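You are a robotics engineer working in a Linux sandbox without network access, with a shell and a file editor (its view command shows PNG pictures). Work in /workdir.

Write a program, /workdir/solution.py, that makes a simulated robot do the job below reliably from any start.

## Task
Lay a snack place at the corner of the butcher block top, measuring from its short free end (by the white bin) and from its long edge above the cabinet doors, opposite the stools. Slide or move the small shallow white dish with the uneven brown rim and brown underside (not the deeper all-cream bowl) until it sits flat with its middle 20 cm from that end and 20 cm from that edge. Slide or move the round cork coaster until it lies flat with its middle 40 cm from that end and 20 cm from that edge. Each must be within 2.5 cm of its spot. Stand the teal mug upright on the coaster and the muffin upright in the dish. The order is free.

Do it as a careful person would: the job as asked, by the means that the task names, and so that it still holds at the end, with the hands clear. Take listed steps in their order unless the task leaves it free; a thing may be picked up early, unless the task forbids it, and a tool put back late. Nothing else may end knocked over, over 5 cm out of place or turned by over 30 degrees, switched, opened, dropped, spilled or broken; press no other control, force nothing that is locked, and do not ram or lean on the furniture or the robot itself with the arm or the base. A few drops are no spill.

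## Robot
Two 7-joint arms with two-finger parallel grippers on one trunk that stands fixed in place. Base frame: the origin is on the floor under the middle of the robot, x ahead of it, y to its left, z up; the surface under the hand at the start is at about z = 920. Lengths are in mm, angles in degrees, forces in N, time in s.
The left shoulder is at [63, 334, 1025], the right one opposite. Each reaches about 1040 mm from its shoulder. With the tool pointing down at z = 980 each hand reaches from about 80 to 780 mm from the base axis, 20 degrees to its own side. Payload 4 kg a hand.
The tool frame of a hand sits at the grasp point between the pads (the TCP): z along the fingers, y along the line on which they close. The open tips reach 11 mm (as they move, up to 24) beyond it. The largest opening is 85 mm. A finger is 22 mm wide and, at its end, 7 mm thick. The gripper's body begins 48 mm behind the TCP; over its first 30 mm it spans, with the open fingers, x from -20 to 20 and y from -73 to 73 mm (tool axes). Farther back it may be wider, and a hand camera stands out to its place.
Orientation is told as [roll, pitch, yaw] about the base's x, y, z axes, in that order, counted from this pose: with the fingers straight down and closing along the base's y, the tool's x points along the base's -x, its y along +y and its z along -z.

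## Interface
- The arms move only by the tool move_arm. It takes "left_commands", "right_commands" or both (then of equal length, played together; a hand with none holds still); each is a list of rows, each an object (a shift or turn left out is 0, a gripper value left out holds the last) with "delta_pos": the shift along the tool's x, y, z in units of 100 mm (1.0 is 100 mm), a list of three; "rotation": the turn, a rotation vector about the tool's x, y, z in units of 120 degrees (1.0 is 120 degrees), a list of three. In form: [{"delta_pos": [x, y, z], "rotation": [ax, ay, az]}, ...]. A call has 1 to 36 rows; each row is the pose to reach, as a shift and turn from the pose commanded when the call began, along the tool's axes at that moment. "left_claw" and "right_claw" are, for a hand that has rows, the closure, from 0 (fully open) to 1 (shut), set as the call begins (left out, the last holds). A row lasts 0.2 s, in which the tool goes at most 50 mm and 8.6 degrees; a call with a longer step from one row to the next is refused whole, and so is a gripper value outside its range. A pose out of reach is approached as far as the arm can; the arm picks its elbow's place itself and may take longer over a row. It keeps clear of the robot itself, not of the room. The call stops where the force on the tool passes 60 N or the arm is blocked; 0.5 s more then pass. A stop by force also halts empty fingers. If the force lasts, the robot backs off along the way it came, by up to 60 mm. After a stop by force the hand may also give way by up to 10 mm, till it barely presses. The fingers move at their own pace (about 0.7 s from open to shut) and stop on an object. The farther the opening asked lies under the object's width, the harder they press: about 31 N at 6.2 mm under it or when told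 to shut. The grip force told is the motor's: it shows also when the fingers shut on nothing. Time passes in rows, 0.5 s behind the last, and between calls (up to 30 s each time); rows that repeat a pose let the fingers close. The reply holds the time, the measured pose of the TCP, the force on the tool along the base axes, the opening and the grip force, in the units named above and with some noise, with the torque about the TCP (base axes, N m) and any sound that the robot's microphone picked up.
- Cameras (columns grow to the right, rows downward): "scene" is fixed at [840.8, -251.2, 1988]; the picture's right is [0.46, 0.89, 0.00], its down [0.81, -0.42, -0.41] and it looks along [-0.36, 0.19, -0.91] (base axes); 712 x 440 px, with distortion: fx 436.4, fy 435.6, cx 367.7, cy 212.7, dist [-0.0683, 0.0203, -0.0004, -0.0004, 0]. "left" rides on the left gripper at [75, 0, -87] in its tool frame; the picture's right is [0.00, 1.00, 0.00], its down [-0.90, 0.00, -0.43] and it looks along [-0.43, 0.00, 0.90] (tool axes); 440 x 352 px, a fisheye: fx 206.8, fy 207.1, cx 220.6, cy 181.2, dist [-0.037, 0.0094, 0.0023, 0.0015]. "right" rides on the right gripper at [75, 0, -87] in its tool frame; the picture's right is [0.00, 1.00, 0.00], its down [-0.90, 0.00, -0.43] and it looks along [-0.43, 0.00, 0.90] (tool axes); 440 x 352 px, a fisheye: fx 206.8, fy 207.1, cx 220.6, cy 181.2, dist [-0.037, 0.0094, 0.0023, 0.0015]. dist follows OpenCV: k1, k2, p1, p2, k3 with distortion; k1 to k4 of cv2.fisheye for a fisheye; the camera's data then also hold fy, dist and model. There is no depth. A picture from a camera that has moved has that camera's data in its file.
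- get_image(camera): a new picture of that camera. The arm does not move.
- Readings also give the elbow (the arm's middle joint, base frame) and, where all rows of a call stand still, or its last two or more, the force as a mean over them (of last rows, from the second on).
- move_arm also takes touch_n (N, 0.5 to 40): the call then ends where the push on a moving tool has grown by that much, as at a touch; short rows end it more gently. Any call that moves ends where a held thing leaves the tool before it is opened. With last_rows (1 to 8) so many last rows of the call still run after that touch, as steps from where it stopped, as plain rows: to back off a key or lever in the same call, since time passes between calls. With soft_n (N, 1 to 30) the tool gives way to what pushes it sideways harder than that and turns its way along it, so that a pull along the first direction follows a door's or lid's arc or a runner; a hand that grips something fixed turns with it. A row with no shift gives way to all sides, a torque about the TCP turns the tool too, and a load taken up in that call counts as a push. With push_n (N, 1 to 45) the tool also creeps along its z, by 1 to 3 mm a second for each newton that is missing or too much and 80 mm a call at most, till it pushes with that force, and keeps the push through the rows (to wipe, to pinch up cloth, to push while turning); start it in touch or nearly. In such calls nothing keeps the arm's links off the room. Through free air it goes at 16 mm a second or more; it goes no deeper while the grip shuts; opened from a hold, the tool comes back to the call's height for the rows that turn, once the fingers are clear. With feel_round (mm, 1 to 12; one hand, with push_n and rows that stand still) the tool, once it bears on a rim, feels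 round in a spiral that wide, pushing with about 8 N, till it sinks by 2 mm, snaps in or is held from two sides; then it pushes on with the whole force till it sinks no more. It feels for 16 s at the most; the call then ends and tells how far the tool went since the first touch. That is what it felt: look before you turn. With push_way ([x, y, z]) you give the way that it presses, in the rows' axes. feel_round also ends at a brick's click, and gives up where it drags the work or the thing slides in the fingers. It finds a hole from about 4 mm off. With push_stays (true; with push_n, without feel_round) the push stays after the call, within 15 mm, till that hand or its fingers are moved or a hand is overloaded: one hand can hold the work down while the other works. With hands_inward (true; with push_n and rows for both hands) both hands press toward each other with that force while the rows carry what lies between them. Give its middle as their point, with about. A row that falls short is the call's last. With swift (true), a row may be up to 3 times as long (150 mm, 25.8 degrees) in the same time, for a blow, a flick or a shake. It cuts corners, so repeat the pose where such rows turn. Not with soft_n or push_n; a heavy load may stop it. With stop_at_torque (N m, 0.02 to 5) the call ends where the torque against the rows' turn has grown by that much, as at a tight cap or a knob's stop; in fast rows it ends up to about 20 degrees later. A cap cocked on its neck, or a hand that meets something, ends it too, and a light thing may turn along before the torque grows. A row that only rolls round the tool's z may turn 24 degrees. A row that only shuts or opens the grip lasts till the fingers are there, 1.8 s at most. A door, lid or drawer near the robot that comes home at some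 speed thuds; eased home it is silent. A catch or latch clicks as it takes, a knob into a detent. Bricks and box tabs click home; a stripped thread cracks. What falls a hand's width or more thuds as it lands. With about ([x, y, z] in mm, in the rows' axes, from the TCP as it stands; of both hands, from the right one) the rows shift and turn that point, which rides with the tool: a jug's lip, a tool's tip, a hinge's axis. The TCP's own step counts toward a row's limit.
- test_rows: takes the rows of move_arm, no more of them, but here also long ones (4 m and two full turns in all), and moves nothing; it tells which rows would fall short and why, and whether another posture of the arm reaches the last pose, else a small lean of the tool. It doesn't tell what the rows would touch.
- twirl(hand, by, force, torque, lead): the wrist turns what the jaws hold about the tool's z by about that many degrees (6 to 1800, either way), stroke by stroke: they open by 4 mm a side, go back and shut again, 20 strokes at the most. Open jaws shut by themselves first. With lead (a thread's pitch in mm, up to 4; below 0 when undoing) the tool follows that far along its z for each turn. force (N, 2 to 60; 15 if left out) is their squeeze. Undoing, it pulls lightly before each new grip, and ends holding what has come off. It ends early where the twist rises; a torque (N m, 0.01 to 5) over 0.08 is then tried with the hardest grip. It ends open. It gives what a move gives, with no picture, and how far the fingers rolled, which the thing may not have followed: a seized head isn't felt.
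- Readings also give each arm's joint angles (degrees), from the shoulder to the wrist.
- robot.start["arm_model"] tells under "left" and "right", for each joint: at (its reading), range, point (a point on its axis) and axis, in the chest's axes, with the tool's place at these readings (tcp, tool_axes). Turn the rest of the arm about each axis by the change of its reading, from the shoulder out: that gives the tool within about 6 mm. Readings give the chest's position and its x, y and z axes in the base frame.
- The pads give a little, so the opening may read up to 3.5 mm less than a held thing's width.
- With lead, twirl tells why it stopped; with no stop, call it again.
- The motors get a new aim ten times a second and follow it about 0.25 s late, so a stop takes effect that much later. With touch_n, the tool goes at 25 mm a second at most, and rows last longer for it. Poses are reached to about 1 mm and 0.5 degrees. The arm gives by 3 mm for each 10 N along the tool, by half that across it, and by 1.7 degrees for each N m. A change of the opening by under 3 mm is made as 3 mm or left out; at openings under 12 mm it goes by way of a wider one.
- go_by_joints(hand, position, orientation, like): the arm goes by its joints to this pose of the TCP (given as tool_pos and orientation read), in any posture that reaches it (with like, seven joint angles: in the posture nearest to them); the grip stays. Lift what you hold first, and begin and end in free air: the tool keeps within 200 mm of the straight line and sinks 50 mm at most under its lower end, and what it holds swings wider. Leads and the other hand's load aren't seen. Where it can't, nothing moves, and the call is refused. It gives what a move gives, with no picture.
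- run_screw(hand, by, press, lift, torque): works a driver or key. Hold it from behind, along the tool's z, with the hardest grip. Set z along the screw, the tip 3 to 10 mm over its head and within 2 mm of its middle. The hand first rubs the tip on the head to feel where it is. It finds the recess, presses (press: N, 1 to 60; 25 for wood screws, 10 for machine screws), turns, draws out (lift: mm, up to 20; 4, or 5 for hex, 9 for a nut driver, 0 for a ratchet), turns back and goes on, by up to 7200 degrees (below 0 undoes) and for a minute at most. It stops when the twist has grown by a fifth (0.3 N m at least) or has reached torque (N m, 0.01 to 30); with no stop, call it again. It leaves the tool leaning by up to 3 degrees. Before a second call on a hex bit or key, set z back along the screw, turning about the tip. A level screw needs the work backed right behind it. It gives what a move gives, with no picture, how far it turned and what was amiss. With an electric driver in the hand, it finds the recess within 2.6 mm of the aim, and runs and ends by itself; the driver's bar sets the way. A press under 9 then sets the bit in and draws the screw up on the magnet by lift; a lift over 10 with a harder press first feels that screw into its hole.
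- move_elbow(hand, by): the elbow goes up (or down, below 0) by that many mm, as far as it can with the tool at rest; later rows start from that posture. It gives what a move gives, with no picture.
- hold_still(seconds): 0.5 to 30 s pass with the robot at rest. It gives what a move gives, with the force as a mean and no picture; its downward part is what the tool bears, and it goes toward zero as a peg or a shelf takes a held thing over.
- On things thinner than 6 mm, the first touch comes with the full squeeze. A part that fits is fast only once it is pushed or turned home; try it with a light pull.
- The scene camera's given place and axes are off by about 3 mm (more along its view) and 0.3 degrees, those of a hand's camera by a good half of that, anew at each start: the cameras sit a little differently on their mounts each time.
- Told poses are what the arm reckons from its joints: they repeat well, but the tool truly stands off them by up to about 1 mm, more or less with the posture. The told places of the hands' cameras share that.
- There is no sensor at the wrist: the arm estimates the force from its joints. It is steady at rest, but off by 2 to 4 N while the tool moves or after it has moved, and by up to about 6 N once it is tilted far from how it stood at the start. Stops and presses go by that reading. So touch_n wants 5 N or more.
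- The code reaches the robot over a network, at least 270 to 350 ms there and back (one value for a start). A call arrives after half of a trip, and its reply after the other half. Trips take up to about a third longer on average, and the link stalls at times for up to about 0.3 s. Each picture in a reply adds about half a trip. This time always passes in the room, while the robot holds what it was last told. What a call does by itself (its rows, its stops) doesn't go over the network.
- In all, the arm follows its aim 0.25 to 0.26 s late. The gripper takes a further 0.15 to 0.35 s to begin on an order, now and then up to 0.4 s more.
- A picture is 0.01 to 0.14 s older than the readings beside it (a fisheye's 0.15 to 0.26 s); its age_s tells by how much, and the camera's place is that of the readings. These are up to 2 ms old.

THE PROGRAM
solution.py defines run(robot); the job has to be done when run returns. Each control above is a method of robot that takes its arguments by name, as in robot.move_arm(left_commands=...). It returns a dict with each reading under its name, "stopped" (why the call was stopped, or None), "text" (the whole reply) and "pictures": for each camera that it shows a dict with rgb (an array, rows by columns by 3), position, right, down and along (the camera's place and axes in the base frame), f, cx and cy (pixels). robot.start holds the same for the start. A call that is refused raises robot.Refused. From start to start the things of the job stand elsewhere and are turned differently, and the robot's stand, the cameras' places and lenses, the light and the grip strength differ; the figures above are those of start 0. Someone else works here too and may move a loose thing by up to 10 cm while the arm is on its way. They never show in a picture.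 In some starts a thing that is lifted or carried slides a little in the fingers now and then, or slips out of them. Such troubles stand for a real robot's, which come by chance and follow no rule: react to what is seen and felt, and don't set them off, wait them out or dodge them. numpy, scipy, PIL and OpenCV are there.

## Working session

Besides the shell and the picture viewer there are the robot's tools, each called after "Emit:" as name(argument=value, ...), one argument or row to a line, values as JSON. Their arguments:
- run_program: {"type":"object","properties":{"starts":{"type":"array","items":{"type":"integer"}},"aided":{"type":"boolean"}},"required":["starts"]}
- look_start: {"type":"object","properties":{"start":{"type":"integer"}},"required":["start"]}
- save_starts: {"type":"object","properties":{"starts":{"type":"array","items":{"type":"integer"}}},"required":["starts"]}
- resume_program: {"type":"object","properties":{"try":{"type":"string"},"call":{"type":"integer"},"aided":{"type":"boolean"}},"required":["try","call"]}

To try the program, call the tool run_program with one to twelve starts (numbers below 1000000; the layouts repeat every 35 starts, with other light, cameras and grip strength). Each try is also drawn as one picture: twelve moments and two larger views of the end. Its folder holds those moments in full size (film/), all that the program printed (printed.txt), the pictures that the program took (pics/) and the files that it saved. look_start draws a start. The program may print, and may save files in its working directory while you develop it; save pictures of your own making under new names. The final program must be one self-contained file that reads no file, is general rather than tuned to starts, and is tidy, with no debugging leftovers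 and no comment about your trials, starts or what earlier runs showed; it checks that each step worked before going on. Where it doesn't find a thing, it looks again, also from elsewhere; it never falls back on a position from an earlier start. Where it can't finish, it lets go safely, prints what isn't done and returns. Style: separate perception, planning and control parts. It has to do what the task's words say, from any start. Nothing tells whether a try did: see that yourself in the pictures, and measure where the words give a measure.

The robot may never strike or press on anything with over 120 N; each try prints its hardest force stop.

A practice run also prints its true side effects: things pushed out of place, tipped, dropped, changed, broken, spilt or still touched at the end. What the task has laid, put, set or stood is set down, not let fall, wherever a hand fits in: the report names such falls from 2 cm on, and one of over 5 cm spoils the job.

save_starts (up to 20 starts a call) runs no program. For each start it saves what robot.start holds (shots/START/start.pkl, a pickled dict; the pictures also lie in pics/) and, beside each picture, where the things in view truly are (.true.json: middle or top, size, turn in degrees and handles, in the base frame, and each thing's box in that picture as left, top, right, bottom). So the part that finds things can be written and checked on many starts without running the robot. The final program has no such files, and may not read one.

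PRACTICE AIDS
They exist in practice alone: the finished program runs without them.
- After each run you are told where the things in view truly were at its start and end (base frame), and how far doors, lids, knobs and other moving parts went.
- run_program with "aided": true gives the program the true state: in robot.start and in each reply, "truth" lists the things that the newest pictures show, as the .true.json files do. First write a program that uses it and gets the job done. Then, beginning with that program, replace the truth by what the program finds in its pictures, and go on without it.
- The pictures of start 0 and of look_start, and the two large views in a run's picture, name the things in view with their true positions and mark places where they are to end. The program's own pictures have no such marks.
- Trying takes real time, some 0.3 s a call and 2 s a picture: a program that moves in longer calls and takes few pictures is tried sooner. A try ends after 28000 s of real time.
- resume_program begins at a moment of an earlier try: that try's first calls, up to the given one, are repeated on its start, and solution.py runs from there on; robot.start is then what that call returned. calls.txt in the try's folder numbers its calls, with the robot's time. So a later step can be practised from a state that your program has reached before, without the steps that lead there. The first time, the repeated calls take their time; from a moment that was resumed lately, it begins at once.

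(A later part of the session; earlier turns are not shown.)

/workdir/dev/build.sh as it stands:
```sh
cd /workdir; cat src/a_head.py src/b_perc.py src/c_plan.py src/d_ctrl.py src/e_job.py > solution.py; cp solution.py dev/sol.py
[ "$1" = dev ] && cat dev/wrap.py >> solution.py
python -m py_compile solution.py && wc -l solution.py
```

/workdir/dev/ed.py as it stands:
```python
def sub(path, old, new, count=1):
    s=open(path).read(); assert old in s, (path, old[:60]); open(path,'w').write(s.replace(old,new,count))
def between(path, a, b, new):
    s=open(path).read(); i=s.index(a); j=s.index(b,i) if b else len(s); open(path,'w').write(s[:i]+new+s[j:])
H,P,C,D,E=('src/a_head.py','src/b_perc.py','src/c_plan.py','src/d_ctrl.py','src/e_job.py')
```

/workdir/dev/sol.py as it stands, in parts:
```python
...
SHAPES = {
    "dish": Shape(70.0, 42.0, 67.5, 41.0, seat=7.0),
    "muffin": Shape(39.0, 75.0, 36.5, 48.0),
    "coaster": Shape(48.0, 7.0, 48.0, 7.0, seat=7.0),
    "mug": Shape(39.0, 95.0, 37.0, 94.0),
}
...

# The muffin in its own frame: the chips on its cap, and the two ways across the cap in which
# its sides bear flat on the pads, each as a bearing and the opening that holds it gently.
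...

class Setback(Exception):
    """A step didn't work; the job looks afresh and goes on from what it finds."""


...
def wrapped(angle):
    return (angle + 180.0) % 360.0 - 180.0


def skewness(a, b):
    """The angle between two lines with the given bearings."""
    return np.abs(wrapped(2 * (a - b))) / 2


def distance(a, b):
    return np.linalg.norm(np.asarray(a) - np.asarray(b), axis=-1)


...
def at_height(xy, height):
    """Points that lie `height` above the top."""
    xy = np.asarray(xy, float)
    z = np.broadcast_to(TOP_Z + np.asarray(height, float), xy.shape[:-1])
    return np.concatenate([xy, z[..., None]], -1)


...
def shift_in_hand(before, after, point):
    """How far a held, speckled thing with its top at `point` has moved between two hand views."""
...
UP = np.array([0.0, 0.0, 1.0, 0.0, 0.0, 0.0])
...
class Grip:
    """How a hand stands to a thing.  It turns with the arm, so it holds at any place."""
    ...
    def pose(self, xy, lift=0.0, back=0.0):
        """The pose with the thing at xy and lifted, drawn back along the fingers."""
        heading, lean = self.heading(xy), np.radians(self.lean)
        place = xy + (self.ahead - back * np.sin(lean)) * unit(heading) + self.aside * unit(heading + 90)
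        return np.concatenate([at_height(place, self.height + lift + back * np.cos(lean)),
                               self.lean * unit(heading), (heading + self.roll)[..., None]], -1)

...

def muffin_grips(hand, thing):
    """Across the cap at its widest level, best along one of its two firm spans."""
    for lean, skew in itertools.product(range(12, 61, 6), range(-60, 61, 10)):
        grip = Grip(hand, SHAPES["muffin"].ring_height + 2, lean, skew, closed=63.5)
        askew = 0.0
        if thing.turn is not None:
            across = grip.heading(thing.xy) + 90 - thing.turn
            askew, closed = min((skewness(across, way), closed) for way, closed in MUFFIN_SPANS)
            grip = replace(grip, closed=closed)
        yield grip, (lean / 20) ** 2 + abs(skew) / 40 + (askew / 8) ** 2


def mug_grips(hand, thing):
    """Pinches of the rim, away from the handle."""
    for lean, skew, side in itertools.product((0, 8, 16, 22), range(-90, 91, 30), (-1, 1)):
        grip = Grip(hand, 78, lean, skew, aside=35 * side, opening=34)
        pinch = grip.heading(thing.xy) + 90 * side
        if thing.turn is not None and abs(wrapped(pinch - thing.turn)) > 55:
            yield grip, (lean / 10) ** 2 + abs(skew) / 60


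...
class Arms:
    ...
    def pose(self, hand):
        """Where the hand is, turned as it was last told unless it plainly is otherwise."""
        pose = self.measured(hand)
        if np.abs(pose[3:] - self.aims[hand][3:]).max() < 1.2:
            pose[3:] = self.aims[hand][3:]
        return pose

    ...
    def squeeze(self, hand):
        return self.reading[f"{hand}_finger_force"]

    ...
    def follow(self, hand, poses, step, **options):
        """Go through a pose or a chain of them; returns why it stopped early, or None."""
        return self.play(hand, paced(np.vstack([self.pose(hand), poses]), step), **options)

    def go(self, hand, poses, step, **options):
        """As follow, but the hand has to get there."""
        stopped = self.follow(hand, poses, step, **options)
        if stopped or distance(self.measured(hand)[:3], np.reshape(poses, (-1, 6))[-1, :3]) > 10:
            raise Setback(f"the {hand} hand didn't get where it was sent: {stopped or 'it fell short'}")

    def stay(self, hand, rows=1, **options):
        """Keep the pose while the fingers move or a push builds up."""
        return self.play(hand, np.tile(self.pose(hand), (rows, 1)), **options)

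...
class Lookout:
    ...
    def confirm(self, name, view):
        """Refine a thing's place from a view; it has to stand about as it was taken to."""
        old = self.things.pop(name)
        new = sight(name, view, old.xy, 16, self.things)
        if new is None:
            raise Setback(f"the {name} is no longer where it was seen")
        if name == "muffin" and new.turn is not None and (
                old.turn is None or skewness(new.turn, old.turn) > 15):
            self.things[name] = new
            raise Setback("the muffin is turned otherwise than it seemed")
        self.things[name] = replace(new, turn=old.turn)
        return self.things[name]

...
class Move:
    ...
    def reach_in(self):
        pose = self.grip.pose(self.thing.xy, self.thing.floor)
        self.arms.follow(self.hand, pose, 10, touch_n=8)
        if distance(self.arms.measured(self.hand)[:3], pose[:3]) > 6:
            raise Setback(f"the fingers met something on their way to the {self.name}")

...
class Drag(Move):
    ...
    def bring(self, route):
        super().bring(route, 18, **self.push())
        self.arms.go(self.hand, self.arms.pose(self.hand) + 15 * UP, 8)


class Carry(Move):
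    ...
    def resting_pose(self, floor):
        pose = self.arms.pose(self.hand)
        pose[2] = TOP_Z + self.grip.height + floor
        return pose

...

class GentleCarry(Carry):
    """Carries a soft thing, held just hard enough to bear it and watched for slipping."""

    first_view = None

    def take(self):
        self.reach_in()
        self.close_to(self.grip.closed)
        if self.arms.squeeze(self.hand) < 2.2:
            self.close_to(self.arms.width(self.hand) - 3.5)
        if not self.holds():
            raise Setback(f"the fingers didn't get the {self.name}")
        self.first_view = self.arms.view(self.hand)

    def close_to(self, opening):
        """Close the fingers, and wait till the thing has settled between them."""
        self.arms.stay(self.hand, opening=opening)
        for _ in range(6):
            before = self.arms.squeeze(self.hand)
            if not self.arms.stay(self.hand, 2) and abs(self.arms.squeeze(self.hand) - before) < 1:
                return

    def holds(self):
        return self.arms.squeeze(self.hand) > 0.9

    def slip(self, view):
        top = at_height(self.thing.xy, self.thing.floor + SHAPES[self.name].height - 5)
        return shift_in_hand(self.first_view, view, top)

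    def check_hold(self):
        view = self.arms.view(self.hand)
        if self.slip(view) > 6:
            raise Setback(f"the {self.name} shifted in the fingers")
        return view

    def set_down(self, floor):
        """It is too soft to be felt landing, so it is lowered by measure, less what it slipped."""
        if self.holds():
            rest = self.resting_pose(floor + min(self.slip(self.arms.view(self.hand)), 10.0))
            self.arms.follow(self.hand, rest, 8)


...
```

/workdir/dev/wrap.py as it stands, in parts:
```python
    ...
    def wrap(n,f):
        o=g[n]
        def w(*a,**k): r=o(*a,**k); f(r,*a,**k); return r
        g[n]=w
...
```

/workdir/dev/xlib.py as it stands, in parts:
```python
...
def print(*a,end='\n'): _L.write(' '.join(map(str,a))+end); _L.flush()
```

```bash
cd /workdir && cat > dev/a12.py <<'EOF'
import json,glob,sys,numpy as np
rows=[]
for f in sorted(glob.glob('runs/01[34]_start*/trials.jsonl')):
    for k,l in enumerate(open(f)):
        v=json.loads(l); v['rel']=(v['yaw0']-v['heading'])%360; r=v['rel']%180
        if (60<r<96 or 140<r<176) and -7.5<v['depth']<6: rows.append(v)
for v in sorted(rows,key=lambda v:v['shut2']['f']):
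    print(f"f{v['shut2']['f']:4.1f} o{v['open']:5.1f} rel{v['rel']:4.0f} L{v['lean']:3.0f} d{v['depth']:3.0f} dz{v['moved']['c'][2]-957:3.0f} t{v['moved']['tilt']:3.0f}",end=' | ' if (rows.index(v),) and (sorted(rows,key=lambda v:v['shut2']['f']).index(v)%3!=2) else '\n')
EOF
python dev/a12.py; python - <<'EOF'
import json,glob,numpy as np
R=[json.loads(l) for f in glob.glob('/workdir/runs/026_start*/trials.jsonl') for l in open(f)]
print()
for a,b in((65,95),(145,175),(245,275),(325,355)):
  for var in ('light','other'):
    S=[v for v in R if a<(v['yaw0']-v['heading'])%360<b and (v['var']=='light')==(var=='light')]
    print(a,var,len(S),'bad',sum(max(v['shut']['f'],v['shut2']['f'])>10.5 or min(v['shut']['w'],v['shut2']['w'])<v['open']-2.5 for v in S),np.percentile([v['shut2']['f'] for v in S],[10,50,90]).round(1))
EOF
```

```text
f 0.8 o 65.7 rel 147 L 47 d -5 dz  3 t  6 | f 1.0 o 61.1 rel 248 L 34 d -1 dz 13 t  3 | f 1.0 o 63.0 rel 271 L 52 d -5 dz 13 t  0
f 1.7 o 65.4 rel  74 L 40 d  1 dz 15 t  0 | f 1.7 o 62.0 rel  84 L 31 d  6 dz 14 t  1 | f 1.8 o 64.3 rel  77 L 42 d -7 dz 15 t  0
f 1.9 o 65.8 rel 247 L 27 d  4 dz 13 t 14 | f 2.2 o 60.6 rel  83 L 25 d  5 dz 15 t  0 | f 2.4 o 64.1 rel  73 L 33 d  1 dz 13 t  0
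f 2.4 o 63.5 rel  73 L 42 d -6 dz 14 t  0 | f 2.5 o 65.3 rel 264 L 33 d  1 dz 15 t  0 | f 2.8 o 62.0 rel 251 L 52 d -6 dz 15 t  0
f 2.8 o 63.7 rel 255 L 37 d -7 dz 15 t  0 | f 2.9 o 65.6 rel 344 L 24 d -5 dz 14 t  0 | f 2.9 o 66.6 rel 165 L 26 d -7 dz 14 t  0
f 3.0 o 63.3 rel  73 L 23 d  4 dz 14 t  0 | f 3.0 o 65.3 rel 251 L 37 d  5 dz 15 t  0 | f 3.4 o 62.8 rel  94 L 22 d  3 dz 14 t  0
f 3.6 o 62.0 rel 255 L 10 d  5 dz 12 t  0 | f 3.6 o 64.2 rel 275 L 24 d  3 dz 13 t  0 | f 3.6 o 62.9 rel  81 L 42 d -6 dz  5 t 15
f 3.7 o 61.6 rel  80 L 33 d  4 dz 12 t  0 | f 3.7 o 63.4 rel 265 L 23 d -4 dz 13 t  0 | f 3.7 o 63.0 rel 245 L 33 d  4 dz 13 t  0
f 3.7 o 61.5 rel  81 L 54 d -5 dz  6 t  4 | f 3.8 o 60.9 rel  91 L 24 d  2 dz 16 t  0 | f 3.9 o 64.8 rel  71 L 22 d  2 dz 12 t  0
f 3.9 o 64.6 rel 350 L 19 d -7 dz 13 t  0 | f 3.9 o 65.5 rel 335 L  2 d -5 dz 13 t  0 | f 4.0 o 61.3 rel  75 L 26 d -3 dz 14 t  0
f 4.0 o 64.3 rel 356 L 37 d -4 dz 13 t  0 | f 4.1 o 65.7 rel 322 L 12 d -0 dz 12 t  0 | f 4.1 o 61.2 rel 250 L 20 d  6 dz 12 t  0
f 4.1 o 65.8 rel 252 L 18 d -4 dz 15 t  0 | f 4.2 o 63.8 rel 350 L 31 d -6 dz 14 t  0 | f 4.2 o 63.2 rel  93 L 50 d -7 dz 11 t  4
f 4.2 o 63.9 rel 273 L 47 d -6 dz 14 t  0 | f 4.3 o 62.5 rel 249 L 23 d  4 dz 12 t  0 | f 4.4 o 66.0 rel 327 L 10 d -6 dz  3 t  8
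f 4.4 o 61.7 rel 258 L 18 d  3 dz  1 t  0 | f 4.5 o 65.5 rel  69 L 15 d  2 dz 13 t  0 | f 4.6 o 62.1 rel 251 L 36 d  0 dz 13 t  0
f 4.6 o 61.1 rel 240 L 29 d -4 dz 13 t  0 | f 4.7 o 63.2 rel 347 L  8 d  3 dz 13 t  0 | f 4.7 o 64.2 rel 345 L 31 d -3 dz 12 t  0
f 4.7 o 61.2 rel 270 L 24 d -7 dz 13 t  0 | f 4.8 o 64.7 rel 337 L 27 d  1 dz 11 t  0 | f 4.9 o 64.6 rel 323 L 38 d -0 dz 13 t  0
f 5.1 o 62.3 rel 347 L 26 d -5 dz 13 t  0 | f 5.2 o 60.8 rel  72 L 34 d -7 dz 13 t  0 | f 5.4 o 62.9 rel 338 L 28 d  1 dz 12 t  0
f 5.8 o 60.6 rel 246 L 31 d -7 dz 12 t  3 | f 6.0 o 60.1 rel  67 L 39 d -5 dz 12 t  9 | f 6.2 o 63.4 rel 336 L 38 d  2 dz 12 t  0
f 6.4 o 63.5 rel 332 L 16 d -6 dz 12 t  0 | f 6.4 o 61.9 rel 346 L 11 d  4 dz 13 t  0 | f 6.6 o 61.6 rel 336 L 16 d -7 dz 12 t  0
f 6.9 o 62.5 rel 323 L 31 d  3 dz 12 t  0 | f 7.1 o 61.8 rel 326 L  7 d  5 dz 12 t  0 | f 7.2 o 61.0 rel 340 L 31 d  5 dz 11 t  0
f 7.3 o 61.5 rel 327 L 39 d -2 dz 11 t  0 | f 7.5 o 61.7 rel 326 L  1 d -4 dz 11 t  0 | f 7.9 o 60.0 rel 322 L  5 d -6 dz 10 t  0
f12.0 o 61.7 rel 250 L 39 d -7 dz 15 t  0 | f13.1 o 62.0 rel  65 L 55 d -6 dz 15 t  1 | 
65 light 18 bad 1 [0.9 1.6 2.5]
65 other 42 bad 4 [1.5 2.8 4.2]
145 light 14 bad 0 [1.4 1.8 2.5]
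145 other 78 bad 22 [2.  3.4 9.4]
245 light 30 bad 0 [1.3 2.4 3.2]
245 other 66 bad 3 [2.3 3.4 4.6]
325 light 7 bad 0 [2.3 2.9 3. ]
325 other 44 bad 3 [2.6 4.1 5.1]
```

```bash
cd /workdir && python - <<'EOF'
import sys; sys.path.insert(0,'dev')
from ed import *
between(H,'# The muffin in its own frame','\n\nclass Setback','''# The muffin in its own frame: the chips on its cap, and the headings from which its sides bear
# flat on the pads, each with the opening that holds it gently and a cost for an uneasy seat.
MUFFIN_CHIPS = np.array([(-1, 3, 74), (11, 13, 70), (22, -10, 70), (-11, -22, 71),
                         (2, -13, 75), (-22, 11, 66), (-16, 21, 63)], float)
MUFFIN_HOLDS = ((22.0, 67.2, 0.0), (102.0, 65.0, 0.2), (282.0, 64.6, 1.0), (202.0, 67.8, 3.5))
''')
between(H,'def skewness','def distance','')
between(C,'def muffin_grips','def mug_grips','''def muffin_grips(hand, thing):
    """Across the cap at its widest level, best from a heading at which it sits well."""
    for lean, skew in itertools.product(range(12, 61, 6), range(-80, 81, 10)):
        grip = Grip(hand, SHAPES["muffin"].ring_height + 2, lean, skew)
        unease, closed = 0.0, 66.5
        if thing.turn is not None:
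            heading = grip.heading(thing.xy) - thing.turn
            unease, closed = min((cost + (wrapped(heading - way) / 8) ** 2, opening)
                                 for way, opening, cost in MUFFIN_HOLDS)
        yield replace(grip, closed=closed), (lean / 20) ** 2 + abs(skew) / 40 + unease


''')
sub(E,'skewness(new.turn, old.turn) > 15','abs(wrapped(2 * (new.turn - old.turn))) > 30')
sub(E,'self.arms.go(self.hand, self.arms.pose(self.hand) + 15 * UP, 8)','self.arms.follow(self.hand, self.arms.pose(self.hand) + 15 * UP, 8)')
between(E,'class GentleCarry','MOVES =','''class GentleCarry(Carry):
    """Carries a soft thing, held just hard enough to bear it and watched for slipping."""

    first_view = None

    def take(self):
        self.reach_in()
        self.close_to(self.grip.closed)
        if self.arms.squeeze(self.hand) < 1.3:
            self.close_to(self.grip.closed - 3.2)
        if self.arms.squeeze(self.hand) < 0.8:
            raise Setback(f"the fingers didn't get the {self.name}")
        self.first_view = self.arms.view(self.hand)

    def close_to(self, opening):
        """Close the fingers, and wait till the thing has settled between them."""
        self.arms.stay(self.hand, opening=opening)
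        for _ in range(6):
            before = self.arms.squeeze(self.hand)
            if not self.arms.stay(self.hand, 2) and abs(self.arms.squeeze(self.hand) - before) < 1:
                return

    def slip(self, view):
        top = at_height(self.thing.xy, self.thing.floor + SHAPES[self.name].height - 5)
        return shift_in_hand(self.first_view, view, top)

    def holds(self):
        """So light a grip is hard to feel; in doubt, the camera tells."""
        return self.arms.squeeze(self.hand) > 1.1 or self.slip(self.arms.view(self.hand)) < 15

    def check_hold(self):
        view = self.arms.view(self.hand)
        if self.slip(view) > 6:
            raise Setback(f"the {self.name} shifted in the fingers")
        return view

    def set_down(self, floor):
        """It is too soft to be felt landing, so it is lowered by measure, less what it slipped."""
        if self.holds():
            rest = self.resting_pose(floor + min(self.slip(self.arms.view(self.hand)), 10.0))
            for _ in range(3):
                if not (self.arms.follow(self.hand, rest, 8) and self.holds()):
                    return


''')
sub('dev/wrap.py',"%180))","%360))"); sub('dev/p1.py',"%180)","%360)")
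EOF
bash dev/build.sh dev; python dev/p1.py | cut -d'|' -f2 | paste - - - - 
```

```text
1269 solution.py
 muff r L24 s10 rel78 c0/0/0 	 muff r L24 s20 rel78 c0/0/0 	 muff l L36 s-30 rel257 c0/0/0 	 muff r L48 s-10 rel334 c0/0/0 
 muff l L12 s-30 rel332 c0/0/0 	 muff r L24 s50 rel336 c0/0/0 	 muff r L42 s-10 rel72 c0/0/0 	 muff r L30 s0 rel81 c0/0/0 
 muff l L18 s20 rel339 c1/1/0 	 muff r L18 s-30 rel253 c0/0/0 	 muff r L18 s-10 rel254 c2/2/0 	 muff r L30 s0 rel76 c0/0/0 
 muff l L12 s30 rel337 c0/0/0 	 muff l L24 s-50 rel253 c0/0/0 	 muff l L12 s-10 rel80 c0/0/0 	 muff r L30 s20 rel84 c1/1/0 
 muff r L42 s0 rel79 c1/1/0 	 muff r L24 s20 rel158 c0/0/0 	 muff r L24 s10 rel342 c0/0/0 	 muff r L36 s10 rel264 c4/4/0 
 muff r L18 s-30 rel80 c0/0/0 	 muff l L36 s-30 rel261 c0/0/0 	 muff r L48 s0 rel72 c2/2/0 	 muff r L36 s0 rel256 c2/2/0 
 muff l L12 s10 rel263 c0/0/0 	 muff l L18 s20 rel159 c0/0/0 	 muff r L24 s-20 rel340 c0/0/0 	 muff l L18 s0 rel339 c0/0/0 
 muff r L12 s-10 rel72 c0/0/0 	 muff r L18 s-10 rel75 c0/0/0 	 muff l L18 s-40 rel256 c0/0/0 	 muff l L18 s-30 rel254 c0/0/0 
 muff r L24 s20 rel337 c0/0/0 	 muff r L24 s-10 rel259 c1/1/0 	 muff l L18 s10 rel342 c0/0/0 	
```

```bash
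cd /workdir && ls && ls dev src && wc -l src/*.py && cat dev/build.sh && cat dev/wrap.py
```

```text
__pycache__
dev
pics
runs
shots
solution.py
src
start0
dev:
a10.py
a11.py
a12.py
a7.py
a8.py
build.sh
cam.py
col.py
e1.py
e10.py
e2.py
e3.py
e4.py
e5.py
e6.py
e7.py
e7a.py
e8.py
e9.py
ed.py
keep_clean_v1.py
m0.png
m1.png
m1.py
m2.png
m3.png
m4.png
m5.png
m6.png
mv2.pkl
mviews.pkl
o0.png
o1.png
o1.py
p1.py
rec.py
s.png
seg.sh
sheet.py
show.py
sol.py
src_v1
summ.py
t1.py
t10.py
t11.py
t12.py
t13.py
t14.py
t15.py
t16.py
t17.py
t18.py
t2.py
t3.py
t4.py
t5.py
t6.py
t7.py
t8.py
t9.py
wrap.py
xlib.py

src:
a_head.py
b_perc.py
c_plan.py
d_ctrl.py
e_job.py
   80 src/a_head.py
  362 src/b_perc.py
  255 src/c_plan.py
  146 src/d_ctrl.py
  378 src/e_job.py
 1221 total
cd /workdir; cat src/a_head.py src/b_perc.py src/c_plan.py src/d_ctrl.py src/e_job.py > solution.py; cp solution.py dev/sol.py
[ "$1" = dev ] && cat dev/wrap.py >> solution.py
python -m py_compile solution.py && wc -l solution.py


# ---- practice logging only
import pickle as _pk
_run=run
def run(robot):
    np.set_printoptions(precision=1,suppress=True,linewidth=200)
    L=open('log.txt','w'); truth={}; snaps=[]; last={'t':0}
    def log(*a): L.write(' '.join(map(str,a))+'\n'); L.flush()
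    TN=dict(dish='game dish',coaster='coaster',mug='mug',muffin='muffin')
    def note(r):
        t=r.get('truth')
        for th in ((t['things'] if isinstance(t,dict) else t) if t else []): truth[th['name']]=th
    def txy(n):
        if TN[n] not in truth: return np.zeros(2)
        t=truth[TN[n]]; c=np.array(t['centre'][:2]); return c-19.5*unit(t['yaw']) if n=='mug' else c
    note(robot.start)
    J=lambda r,h:[round(x) for x in r[h+'_joint angles']]
    class P:
        start=robot.start; Refused=robot.Refused; n=0
        def move_arm(s,**k):
            r=robot.move_arm(**k); note(r); s.n+=1; h='left' if 'left_commands' in k else 'right'
            cur=last.get('name'); t=truth.get(TN.get(cur),None)
            log(f"  #{s.n} t={r['time_s']} {h} rows={len(k[h+'_commands'])}",{a:(round(b,2) if isinstance(b,float) else b) for a,b in k.items() if 'commands' not in a and a!='push_way'},r[h+'_tool_pos'],'F',r[h+'_wrist_force'],'w',r[h+'_width'],r[h+'_finger_force'],'j3',J(r,h)[2],(f"| {cur} {txy(cur)} z{t['centre'][2]} tilt{t['tilt']} yaw{t['yaw']}" if t else ''),('STOP '+r['stopped'][:75]) if r['stopped'] else '',('SHORT '+r['text'][r['text'].index('out of reach')-30:][:150].replace('\n',' ')) if 'out of reach' in r['text'] else '', 'SOUND '+str(r.get('sound') or r.get('sounds')) if (r.get('sound') or r.get('sounds')) else '')
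            last['w']=r[h+'_width']; return r
        def go_by_joints(s,**k):
            h=k['hand']; s.n+=1
            try: r=robot.go_by_joints(**k)
            except robot.Refused as e: log(f'  #{s.n} REFUSED',h,np.array(k['position']),np.array(k['like']),str(e)[:200]); raise
            note(r); log(f"  #{s.n} t={r['time_s']} {h} joints",r[h+'_tool_pos'],'off',round(float(distance(r[h+'_tool_pos'],k['position'])),1),J(r,h),'like',[round(x) for x in k['like']],('STOP '+r['stopped'][:75]) if r['stopped'] else ''); return r
        def get_image(s,camera):
            r=robot.get_image(camera=camera); note(r); s.n+=1
            snaps.append(dict(tag=f"#{s.n} {last.get('name')}",cam=camera,pic=r['pictures'][camera],truth=dict(truth),opening=last.get('w'))); log(f'  #{s.n} picture',camera,len(snaps)-1); return r
    g=globals()
    def wrap(n,f):
        o=g[n]
        def w(*a,**k): r=o(*a,**k); f(r,*a,**k); return r
        g[n]=w
    wrap('candidates',lambda r,n,v,*a,**k: log('cand',n,[(round(float(s),2),(xy-txy(n)).round().tolist()) for s,xy in r[:3]]))
    wrap('sight',lambda r,n,*a: r and log('sight',n,r.xy,'err',r.xy-txy(n),'floor',r.floor,'turn',r.turn,truth.get(TN[n],{}).get('yaw')))
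    wrap('fit_top',lambda r,*a: log('top',r))
    wrap('shift_in_hand',lambda r,*a: log('SHIFT',round(r,1)))
    def gr(r,n,th,goal,*a): last['name']=n; log('GRIP',n,th.xy,goal,r and (r.hand,r.lean,r.skew,r.roll,r.aside,r.closed),'rel',r and th.turn is not None and round((th.turn-r.heading(th.xy))%360))
    wrap('choose_grip',gr)
    import builtins
    g['print']=lambda *a:(log('PRINT',*a),builtins.print(*[str(x)[:110] for x in a]))
    try: _run(P())
    finally: _pk.dump(snaps,open('snaps.pkl','wb'))
```

```bash
cd /workdir && cat src/a_head.py src/b_perc.py
```

```text
"""Lay a snack place at the corner of a butcher block top.

The dish and the coaster are slid to their spots, the muffin is stood in the dish and
the mug on the coaster.  The file has four parts: perception (pictures to places),
planning (grips and routes), control (arm moves) and the job that ties them together.
Lengths are in mm, angles in degrees, forces in N, places in the robot's base frame.
"""
import itertools
from dataclasses import dataclass, replace

import cv2
import numpy as np
from scipy import ndimage
from scipy.spatial.transform import Rotation

TOP_Z = 920.0
SPOTS = {"dish": (200.0, 200.0), "coaster": (400.0, 200.0)}  # from the end, from the edge
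BASE_OF = {"muffin": "dish", "mug": "coaster"}


@dataclass(frozen=True)
class Shape:
    """A round thing, the circle by which it is seen, and the level at which it bears a load."""
    radius: float
    height: float
    ring_radius: float
    ring_height: float
    seat: float = 0.0


SHAPES = {
    "dish": Shape(70.0, 42.0, 67.5, 41.0, seat=7.0),
    "muffin": Shape(39.0, 75.0, 36.5, 48.0),
    "coaster": Shape(48.0, 7.0, 48.0, 7.0, seat=7.0),
    "mug": Shape(39.0, 95.0, 37.0, 94.0),
}
HANDLE_REACH = 78.0

# The muffin in its own frame: the chips on its cap, and the headings from which its sides bear
# flat on the pads, each with the opening that holds it gently and a cost for an uneasy seat.
MUFFIN_CHIPS = np.array([(-1, 3, 74), (11, 13, 70), (22, -10, 70), (-11, -22, 71),
                         (2, -13, 75), (-22, 11, 66), (-16, 21, 63)], float)
MUFFIN_HOLDS = ((22.0, 67.2, 0.0), (102.0, 65.0, 0.2), (282.0, 64.6, 1.0), (202.0, 67.8, 3.5))


class Setback(Exception):
    """A step didn't work; the job looks afresh and goes on from what it finds."""


def unit(angle):
    """Level unit vector(s) at an angle from the base's x."""
    angle = np.radians(angle)
    return np.stack([np.cos(angle), np.sin(angle)], -1)


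def bearing(vector):
    vector = np.asarray(vector)
    return np.degrees(np.arctan2(vector[..., 1], vector[..., 0]))


def wrapped(angle):
    return (angle + 180.0) % 360.0 - 180.0


def distance(a, b):
    return np.linalg.norm(np.asarray(a) - np.asarray(b), axis=-1)


def ramp(value, low, high):
    """0 at low, 1 at high, and level beyond them."""
    return np.clip((value - low) / (high - low), 0, 1)


def at_height(xy, height):
    """Points that lie `height` above the top."""
    xy = np.asarray(xy, float)
    z = np.broadcast_to(TOP_Z + np.asarray(height, float), xy.shape[:-1])
    return np.concatenate([xy, z[..., None]], -1)


# ======================================================================================
# Perception
# ======================================================================================

class Grid:
    """A level raster; its rows run along the base's x and its columns along y."""

    def __init__(self, low, high, step):
        self.low, self.step = np.asarray(low, float), step
        axes = [np.arange(a, b + step / 2, step) for a, b in zip(low, high)]
        self.xy = np.stack(np.meshgrid(*axes, indexing="ij"), -1)
        self.shape = self.xy.shape[:2]

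    @classmethod
    def around(cls, centre, reach, step):
        return cls(np.asarray(centre) - reach, np.asarray(centre) + reach, step)

    def cell(self, xy):
        index = np.rint((np.asarray(xy) - self.low) / self.step).astype(int)
        index = np.clip(index, 0, np.array(self.shape) - 1)
        return index[..., 0], index[..., 1]


def chroma(rgb):
    """Log ratios red/green and blue/green, and log brightness."""
    logs = np.log(rgb + 4.0)
    return np.stack([logs[..., 0] - logs[..., 1], logs[..., 2] - logs[..., 1], logs[..., 1]], -1)


class Colours:
    """What a view shows at a 2-D array of points, classed relative to the wood's colour."""

    def __init__(self, rgb, seen, wood):
        self.rgb = rgb
        self.red, self.blue, self.light = np.moveaxis(chroma(rgb) - wood, -1, 0)
        self.teal = seen & (self.red < -0.45) & (self.blue - self.red > 0.95) & (rgb[..., 1] > 35)
        self.teal &= rgb[..., 1] > 1.06 * rgb[..., 0]
        self.grey = seen & (self.blue > 0.27) & ~self.teal
        self.white = self.grey & (self.light > 0.0)
        self.yellow = seen & (self.red + self.blue < -0.22) & (self.red < -0.11) & ~self.teal
        self.wood = seen & (self.blue < 0.24) & (self.red > -0.33) & ~self.yellow
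        self.seen = seen


class View:
    """A picture with its camera; for a hand's camera, also the opening of the fingers."""

    def __init__(self, picture, opening=None):
        self.opening = opening
        self.rgb = np.asarray(picture["rgb"], np.float32)
        self.position = np.asarray(picture["position"], float)
        self.axes = np.array([picture[k] for k in ("right", "down", "along")], float)
        self.focal = np.array([picture["f"], picture.get("fy", picture["f"])], float)
        self.centre = np.array([picture["cx"], picture["cy"]], float)
        self.dist = np.asarray(picture.get("dist", np.zeros(5)), float)
        self.fisheye = picture.get("model") == "fisheye"
        tones = chroma(self.rgb[::2, ::2]).reshape(-1, 3)
        warm = (tones[:, 0] > 0.12) & (tones[:, 1] < -0.33)
        self.wood = np.median(tones[warm] if warm.any() else tones, axis=0)

    def project(self, points):
        """Pixels of points, and whether each lies in the usable field."""
        x, y, z = np.moveaxis((points - self.position) @ self.axes.T, -1, 0)
        off_axis = np.arctan2(np.hypot(x, y), z)
        clear = True if self.opening is None else ~self.behind_fingers(x, y, z)
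        if self.fisheye:
            bent = off_axis * np.polyval([*self.dist[3::-1], 1.0], off_axis ** 2)
            plane = np.stack([x, y], -1) * (bent / np.maximum(np.hypot(x, y), 1e-9))[..., None]
        else:
            k1, k2, p1, p2, k3 = self.dist
            x, y = x / np.maximum(z, 1.0), y / np.maximum(z, 1.0)
            r2 = x * x + y * y
            gain = np.polyval([k3, k2, k1, 1.0], r2)
            plane = np.stack([x * gain + 2 * p1 * x * y + p2 * (r2 + 2 * x * x),
                              y * gain + 2 * p2 * x * y + p1 * (r2 + 2 * y * y)], -1)
        pixels = self.centre + self.focal * plane
        size = np.array(self.rgb.shape[1::-1])
        inside = ((pixels > 1) & (pixels < size - 2)).all(-1) & (off_axis < np.radians(60))
        if self.fisheye:
            inside &= distance(pixels, self.centre) < 0.48 * size[0]
        return pixels.astype(np.float32), inside & clear

    def behind_fingers(self, x, y, z):
        """Whether rays, given in the camera's axes, cross the gripper's plane where it is solid."""
        length = 75.0 / np.maximum(0.9 * y + 0.43 * z, 1e-6)
        aside, ahead = np.abs(x) * length, (0.9 * z - 0.43 * y) * length - 87.0
        half = self.opening / 2
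        finger = (aside > 0.92 * half - 1) & (aside < 1.17 * half + 16 + 0.9 * np.maximum(8 - ahead, 0))
        return (finger & (ahead < 48 - 0.3 * half)) | (ahead < -40)

    def colours(self, xy, height):
        pixels, seen = self.project(at_height(xy, height))
        rgb = cv2.remap(self.rgb, pixels, None, cv2.INTER_CUBIC, borderMode=cv2.BORDER_REPLICATE)
        return Colours(np.clip(rgb, 0, 255), seen, self.wood)

    def grain(self, xy, height):
        """The size of a pixel at a place, in mm."""
        return float(distance(at_height(xy, height), self.position)) / self.focal[0]


def annulus(inner, outer, step):
    """A soft-edged ring kernel that sums to one, and the angle of each of its cells."""
    half = int(np.ceil(outer / step)) + 1
    x, y = np.mgrid[-half:half + 1, -half:half + 1] * step
    r = np.hypot(x, y)
    kernel = np.clip((outer - r) / step + 0.5, 0, 1) * np.clip((r - inner) / step + 0.5, 0, 1)
    return (kernel / kernel.sum()).astype(np.float32), np.arctan2(y, x).astype(np.float32)


def spread(field, kernel):
    return cv2.filter2D(field.astype(np.float32), -1, kernel, borderType=cv2.BORDER_CONSTANT)


def smooth(image, sigma):
    return cv2.GaussianBlur(image.astype(np.float32), (0, 0), sigma)


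class Plan:
    """A view redrawn from straight above, true to scale at one height."""

    def __init__(self, view, grid, height, hidden=None):
        self.grid, self.colours = grid, view.colours(grid.xy, height)
        self.grain = view.grain(grid.xy.mean((0, 1)), height)
        seen = self.colours.seen if hidden is None else self.colours.seen & ~hidden
        self.seen = ndimage.binary_erosion(seen, iterations=2)
        image = smooth(np.sqrt(self.colours.rgb), max(0.7, 0.4 * self.grain / grid.step))
        gx, gy = np.gradient(image, axis=(0, 1))
        floor = (0.12 * grid.step / self.grain) ** 2
        weight = self.seen / ((gx * gx + gy * gy).sum(-1) + floor)
        self.edge_cos = (gx * gx - gy * gy).sum(-1) * weight
        self.edge_sin = (2 * gx * gy).sum(-1) * weight

    def share(self, field, inner, outer):
        """Mean of a field over the visible part of a ring about each cell."""
        kernel, _ = annulus(inner, outer, self.grid.step)
        return spread(field * self.seen, kernel) / np.maximum(spread(self.seen, kernel), 0.3)

    def scatter(self, field, radius):
        """Standard deviation of a field within a radius of each cell."""
        field = smooth(field, 2.4 / self.grid.step)
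        variance = self.share(field * field, 0, radius) - self.share(field, 0, radius) ** 2
        return np.sqrt(np.maximum(variance, 0))

    def roundness(self, radius, width):
        """How well the edges follow a circle about each cell: 0 by chance, 1 at best."""
        kernel, angle = annulus(radius - width / 2, radius + width / 2, self.grid.step)
        votes = (spread(self.edge_cos, kernel * np.cos(2 * angle))
                 + spread(self.edge_sin, kernel * np.sin(2 * angle)))
        return votes / np.maximum(spread(self.seen, kernel), 0.55)

    def specks(self):
        """Small dark spots on a warm ground, such as the chips of a muffin."""
        sigma = 2.6 / self.grid.step
        light = smooth(self.colours.light, sigma)
        gx, gy = np.gradient(light)
        (gxx, gxy), gyy = np.gradient(gx), np.gradient(gy, axis=1)
        weakest = ((gxx + gyy) / 2 - np.hypot((gxx - gyy) / 2, gxy)) * sigma ** 2
        warm = smooth(self.colours.blue, 3 * sigma) < 0.12
        return np.clip((weakest - 0.012) / 0.02, 0, 1) * warm


def dish_likeness(plan, radius, line):
    """White inside, ending at the brown rim; the deeper bowl is white to beyond that."""
    white = plan.colours.white
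    return (plan.roundness(radius, line + 3) * ramp(plan.share(white, 50, 62), 0.3, 0.7)
            * ramp(plan.share(white, radius + 1, radius + 5), 0.9, 0.25))


def coaster_likeness(plan, radius, line):
    """A disc of one even, wood-like colour."""
    tones = plan.colours
    return (plan.roundness(radius, line) * ramp(plan.share(tones.wood, 0, radius - 5), 0.5, 0.8)
            * ramp(plan.share(plan.specks(), 0, 32), 0.03, 0.01)
            * ramp(plan.scatter(tones.red, radius - 8), 0.08, 0.04)
            * ramp(plan.share(tones.light, 0, radius - 8), -0.6, -0.3))


def mug_likeness(plan, radius, line):
    """A teal ring round a grey hollow."""
    tones = plan.colours
    return (plan.roundness(radius, line + 3)
            * ramp(plan.share(tones.teal, radius - 2, radius + 2), 0.03, 0.3)
            * ramp(plan.share(tones.teal, 0, radius - 8), 0.4, 0.1)
            * ramp(plan.share(tones.wood, 0, radius - 8), 0.9, 0.5))


def muffin_likeness(plan, radius, line):
    """A roundish golden patch with dark chips."""
    tones = plan.colours
    return (ramp(plan.share(plan.specks(), 0, 32), 0.0, 0.06)
            * (0.2 + plan.roundness(radius, line + 5))
            * ramp(plan.share(tones.blue, 0, radius - 10), 0.08, -0.06)
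            * ramp(plan.share(tones.light, 0, radius - 10), -0.45, -0.15))


LIKENESS = {"dish": dish_likeness, "coaster": coaster_likeness,
            "mug": mug_likeness, "muffin": muffin_likeness}


def candidates(name, view, grid, allowed, floor=0.0, hidden=None):
    """Places where the named thing may be, as (score, xy), the best first."""
    shape = SHAPES[name]
    plan = Plan(view, grid, floor + shape.ring_height, hidden)
    score = LIKENESS[name](plan, shape.ring_radius, max(2.0, 1.3 * plan.grain))
    in_view = spread(plan.colours.seen, annulus(0, shape.radius, grid.step)[0])
    score *= ramp(in_view, 0.35, 0.6) if view.fisheye else ramp(in_view, 0.6, 0.95)
    peaks = (score == ndimage.maximum_filter(score, int(60 / grid.step))) & (score > 0.05) & allowed
    return sorted(zip(score[peaks], grid.xy[peaks]), key=lambda found: -found[0])


def in_line_with(view, points, height, xy, radius, top):
    """Which points at a height the view sees in line with an upright cylinder at xy."""
    eye = view.position
    covered = np.zeros(points.shape[:-1], bool)
    for level in np.linspace(0.0, top, 9):
        scale = (eye[2] - TOP_Z - level) / (eye[2] - TOP_Z - height)
        covered |= distance(eye[:2] + (points - eye[:2]) * scale, xy) < radius
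    return covered


def handle_bearing(view, xy, floor):
    """The way in which the handle of a mug at xy points, or None if it doesn't show."""
    mug, angles = SHAPES["mug"], np.arange(0.0, 360.0, 4.0)
    points = xy + np.arange(mug.radius + 7, HANDLE_REACH, 2.0)[None, :, None] * unit(angles)[:, None, :]
    votes = np.zeros(len(angles))
    for height in floor + np.array([0.75, 0.87]) * mug.height:
        body = in_line_with(view, points, height, xy, mug.radius + 3, floor + mug.height)
        votes += (view.colours(points, height).teal & ~body).mean(1) / 2
    votes = ndimage.gaussian_filter1d(votes, 1.5, mode="wrap")
    return float(angles[votes.argmax()]) if votes.max() > 0.2 else None


def fit_chips(view, near, floor):
    """A muffin's middle and turn by the pattern of its chips; no turn if that doesn't show."""
    light, grain = np.log(view.rgb[..., 0] + 8.0), view.grain(near, floor + 60)
    dark = np.clip((smooth(light, 4.0 / grain) - smooth(light, 1.2 / grain)) / 0.3, -0.15, 1)
    turns, places = np.arange(0.0, 360.0, 4.0), Grid.around(near, 10.0, 1.0).xy.reshape(-1, 2)
    x, y, z = MUFFIN_CHIPS.T
    pattern = x[:, None] * unit(turns)[:, None] + y[:, None] * unit(turns + 90)[:, None]
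    pixels, _ = view.project(at_height(places[:, None, None] + pattern, floor + z))
    score = ndimage.map_coordinates(dark, [pixels[..., 1], pixels[..., 0]], order=1).mean(-1)
    score -= 0.001 * distance(places, near)[:, None] ** 2
    place, turn = np.unravel_index(score.argmax(), score.shape)
    return (places[place], float(turns[turn])) if score.max() > 0.55 else (near, None)


@dataclass(frozen=True)
class Thing:
    """Where a thing stands, on how high a floor, and how a mug or a muffin is turned."""
    xy: np.ndarray
    floor: float = 0.0
    turn: float = None


def floor_under(name, xy, things):
    """The height of what the named thing would stand on at xy."""
    base = BASE_OF.get(name)
    if base in things and distance(xy, things[base].xy) < 48:
        return SHAPES[base].seat
    return 0.0


def sight(name, view, near, reach, things):
    """The named thing as a hand's view shows it within reach of a place, or None."""
    grid = Grid.around(near, reach + 90, 1.0 if reach < 150 else 2.0)
    hidden = None
    if name == "coaster" and "mug" in things:
        mug = SHAPES["mug"]
        hidden = in_line_with(view, grid.xy, SHAPES[name].height, things["mug"].xy,
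                              mug.radius + 3, things["mug"].floor + mug.height)
    found = candidates(name, view, grid, distance(grid.xy, near) < reach,
                       floor_under(name, near, things), hidden)
    if not found or found[0][0] < 0.43:
        return None
    xy = found[0][1]
    floor = floor_under(name, xy, things)
    if name == "mug":
        return Thing(xy, floor, handle_bearing(view, xy, floor))
    if name == "muffin":
        xy, turn = fit_chips(view, xy, floor)
        return Thing(xy, floor, turn)
    return Thing(xy)


def shift_in_hand(before, after, point):
    """How far a held, speckled thing with its top at `point` has moved between two hand views."""
    def texture(view):
        light = np.log(view.rgb.mean(-1) + 4.0)
        return np.clip(128 + 250 * (smooth(light, 1.0) - smooth(light, 8.0)), 0, 255).astype(np.uint8)

    middle, depth = before.project(point)[0], distance(point, before.position)
    grain = depth / before.focal[0]
    mask = cv2.circle(np.zeros(before.rgb.shape[:2], np.uint8), (int(middle[0]), int(middle[1])),
                      int(22 / grain), 255, -1)
    first, second = texture(before), texture(after)
    marks = cv2.goodFeaturesToTrack(first, 20, 0.02, 8, mask=mask)
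    if marks is None or len(marks) < 4:
        return np.inf
    moved = cv2.calcOpticalFlowPyrLK(first, second, marks, None, winSize=(21, 21), maxLevel=1)[0]
    fit, agree = cv2.estimateAffinePartial2D(marks - middle, moved - middle, ransacReprojThreshold=2.0)
    if fit is None or agree.mean() < 0.5:
        return np.inf
    sunk = depth * (1 / np.hypot(*fit[:, 0]) - 1)
    return float(np.hypot(sunk, grain * np.hypot(*fit[:, 2])))


@dataclass(frozen=True)
class Top:
    """The butcher block: its corner, and the bearing of its short end."""
    corner: np.ndarray
    turn: float

    def place(self, from_end, from_edge):
        return self.corner + from_edge * unit(self.turn) + from_end * unit(self.turn - 90)

    def inset(self, xy):
        """How far points lie inside the nearer of the two sides."""
        offset = np.asarray(xy) - self.corner
        return np.minimum(offset @ unit(self.turn), offset @ unit(self.turn - 90))


def side_line(tones, axis, band, count):
    """Of the first lines across an axis, the one that best parts grey from the wood after it.

    Returns its index and the number of cells along which it does so.
    """
    wood, grey, blue = (np.moveaxis(field, axis, 0).cumsum(0) / band
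                        for field in (tones.wood, tones.grey, tones.blue))
    line = np.arange(band, count)
    sharp = ramp(2 * blue[line] - blue[line - band] - blue[line + band], 0.05, 0.3)
    support = ((grey[line] - grey[line - band]) * (wood[line + band] - wood[line]) * sharp).sum(1)
    return line[support.argmax()], support.max()


def fit_top(view, near, reach, step):
    """The top whose corner lies within reach of `near`, and how long its weaker side shows."""
    along = np.arange(-reach, reach + 350.0, step)
    first, second = (axis[..., None] for axis in np.meshgrid(along, along, indexing="ij"))
    band, count = int(max(12.0 / step, 3)), int(2 * reach / step)
    fits = []
    for turn in np.arange(-12.0, 12.1, 0.5):
        points = near + first * unit(turn) + second * unit(turn - 90)
        tones = view.colours(points, 0.0)
        (row, edge), (column, end) = (side_line(tones, axis, band, count) for axis in (0, 1))
        corner = points[row:row + 2, column:column + 2].mean((0, 1))
        fits.append((edge + end, Top(corner, float(turn)), min(edge, end) * step))
    return max(fits, key=lambda fit: fit[0])[1:]


def clutter_in(view, grid, top, things):
    """Cells of the top that hold something other than the things; glare has no sharp edge."""
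    tones = view.colours(grid.xy, 0.0)
    sharp = ndimage.morphological_gradient(tones.blue, size=3) > 0.25
    taken = tones.yellow | tones.teal | (tones.grey & ndimage.binary_dilation(sharp, iterations=2))
    taken &= top.inset(grid.xy) > 25
    for name, thing in things.items():
        radius = HANDLE_REACH if name == "mug" else SHAPES[name].radius
        taken &= ~in_line_with(view, grid.xy, 0.0, thing.xy, radius + 12, thing.floor + SHAPES[name].height)
    patches, _ = ndimage.label(ndimage.binary_opening(taken, np.ones((2, 2))))
    return (patches > 0) & (np.bincount(patches.ravel())[patches] * grid.step ** 2 > 400)
```

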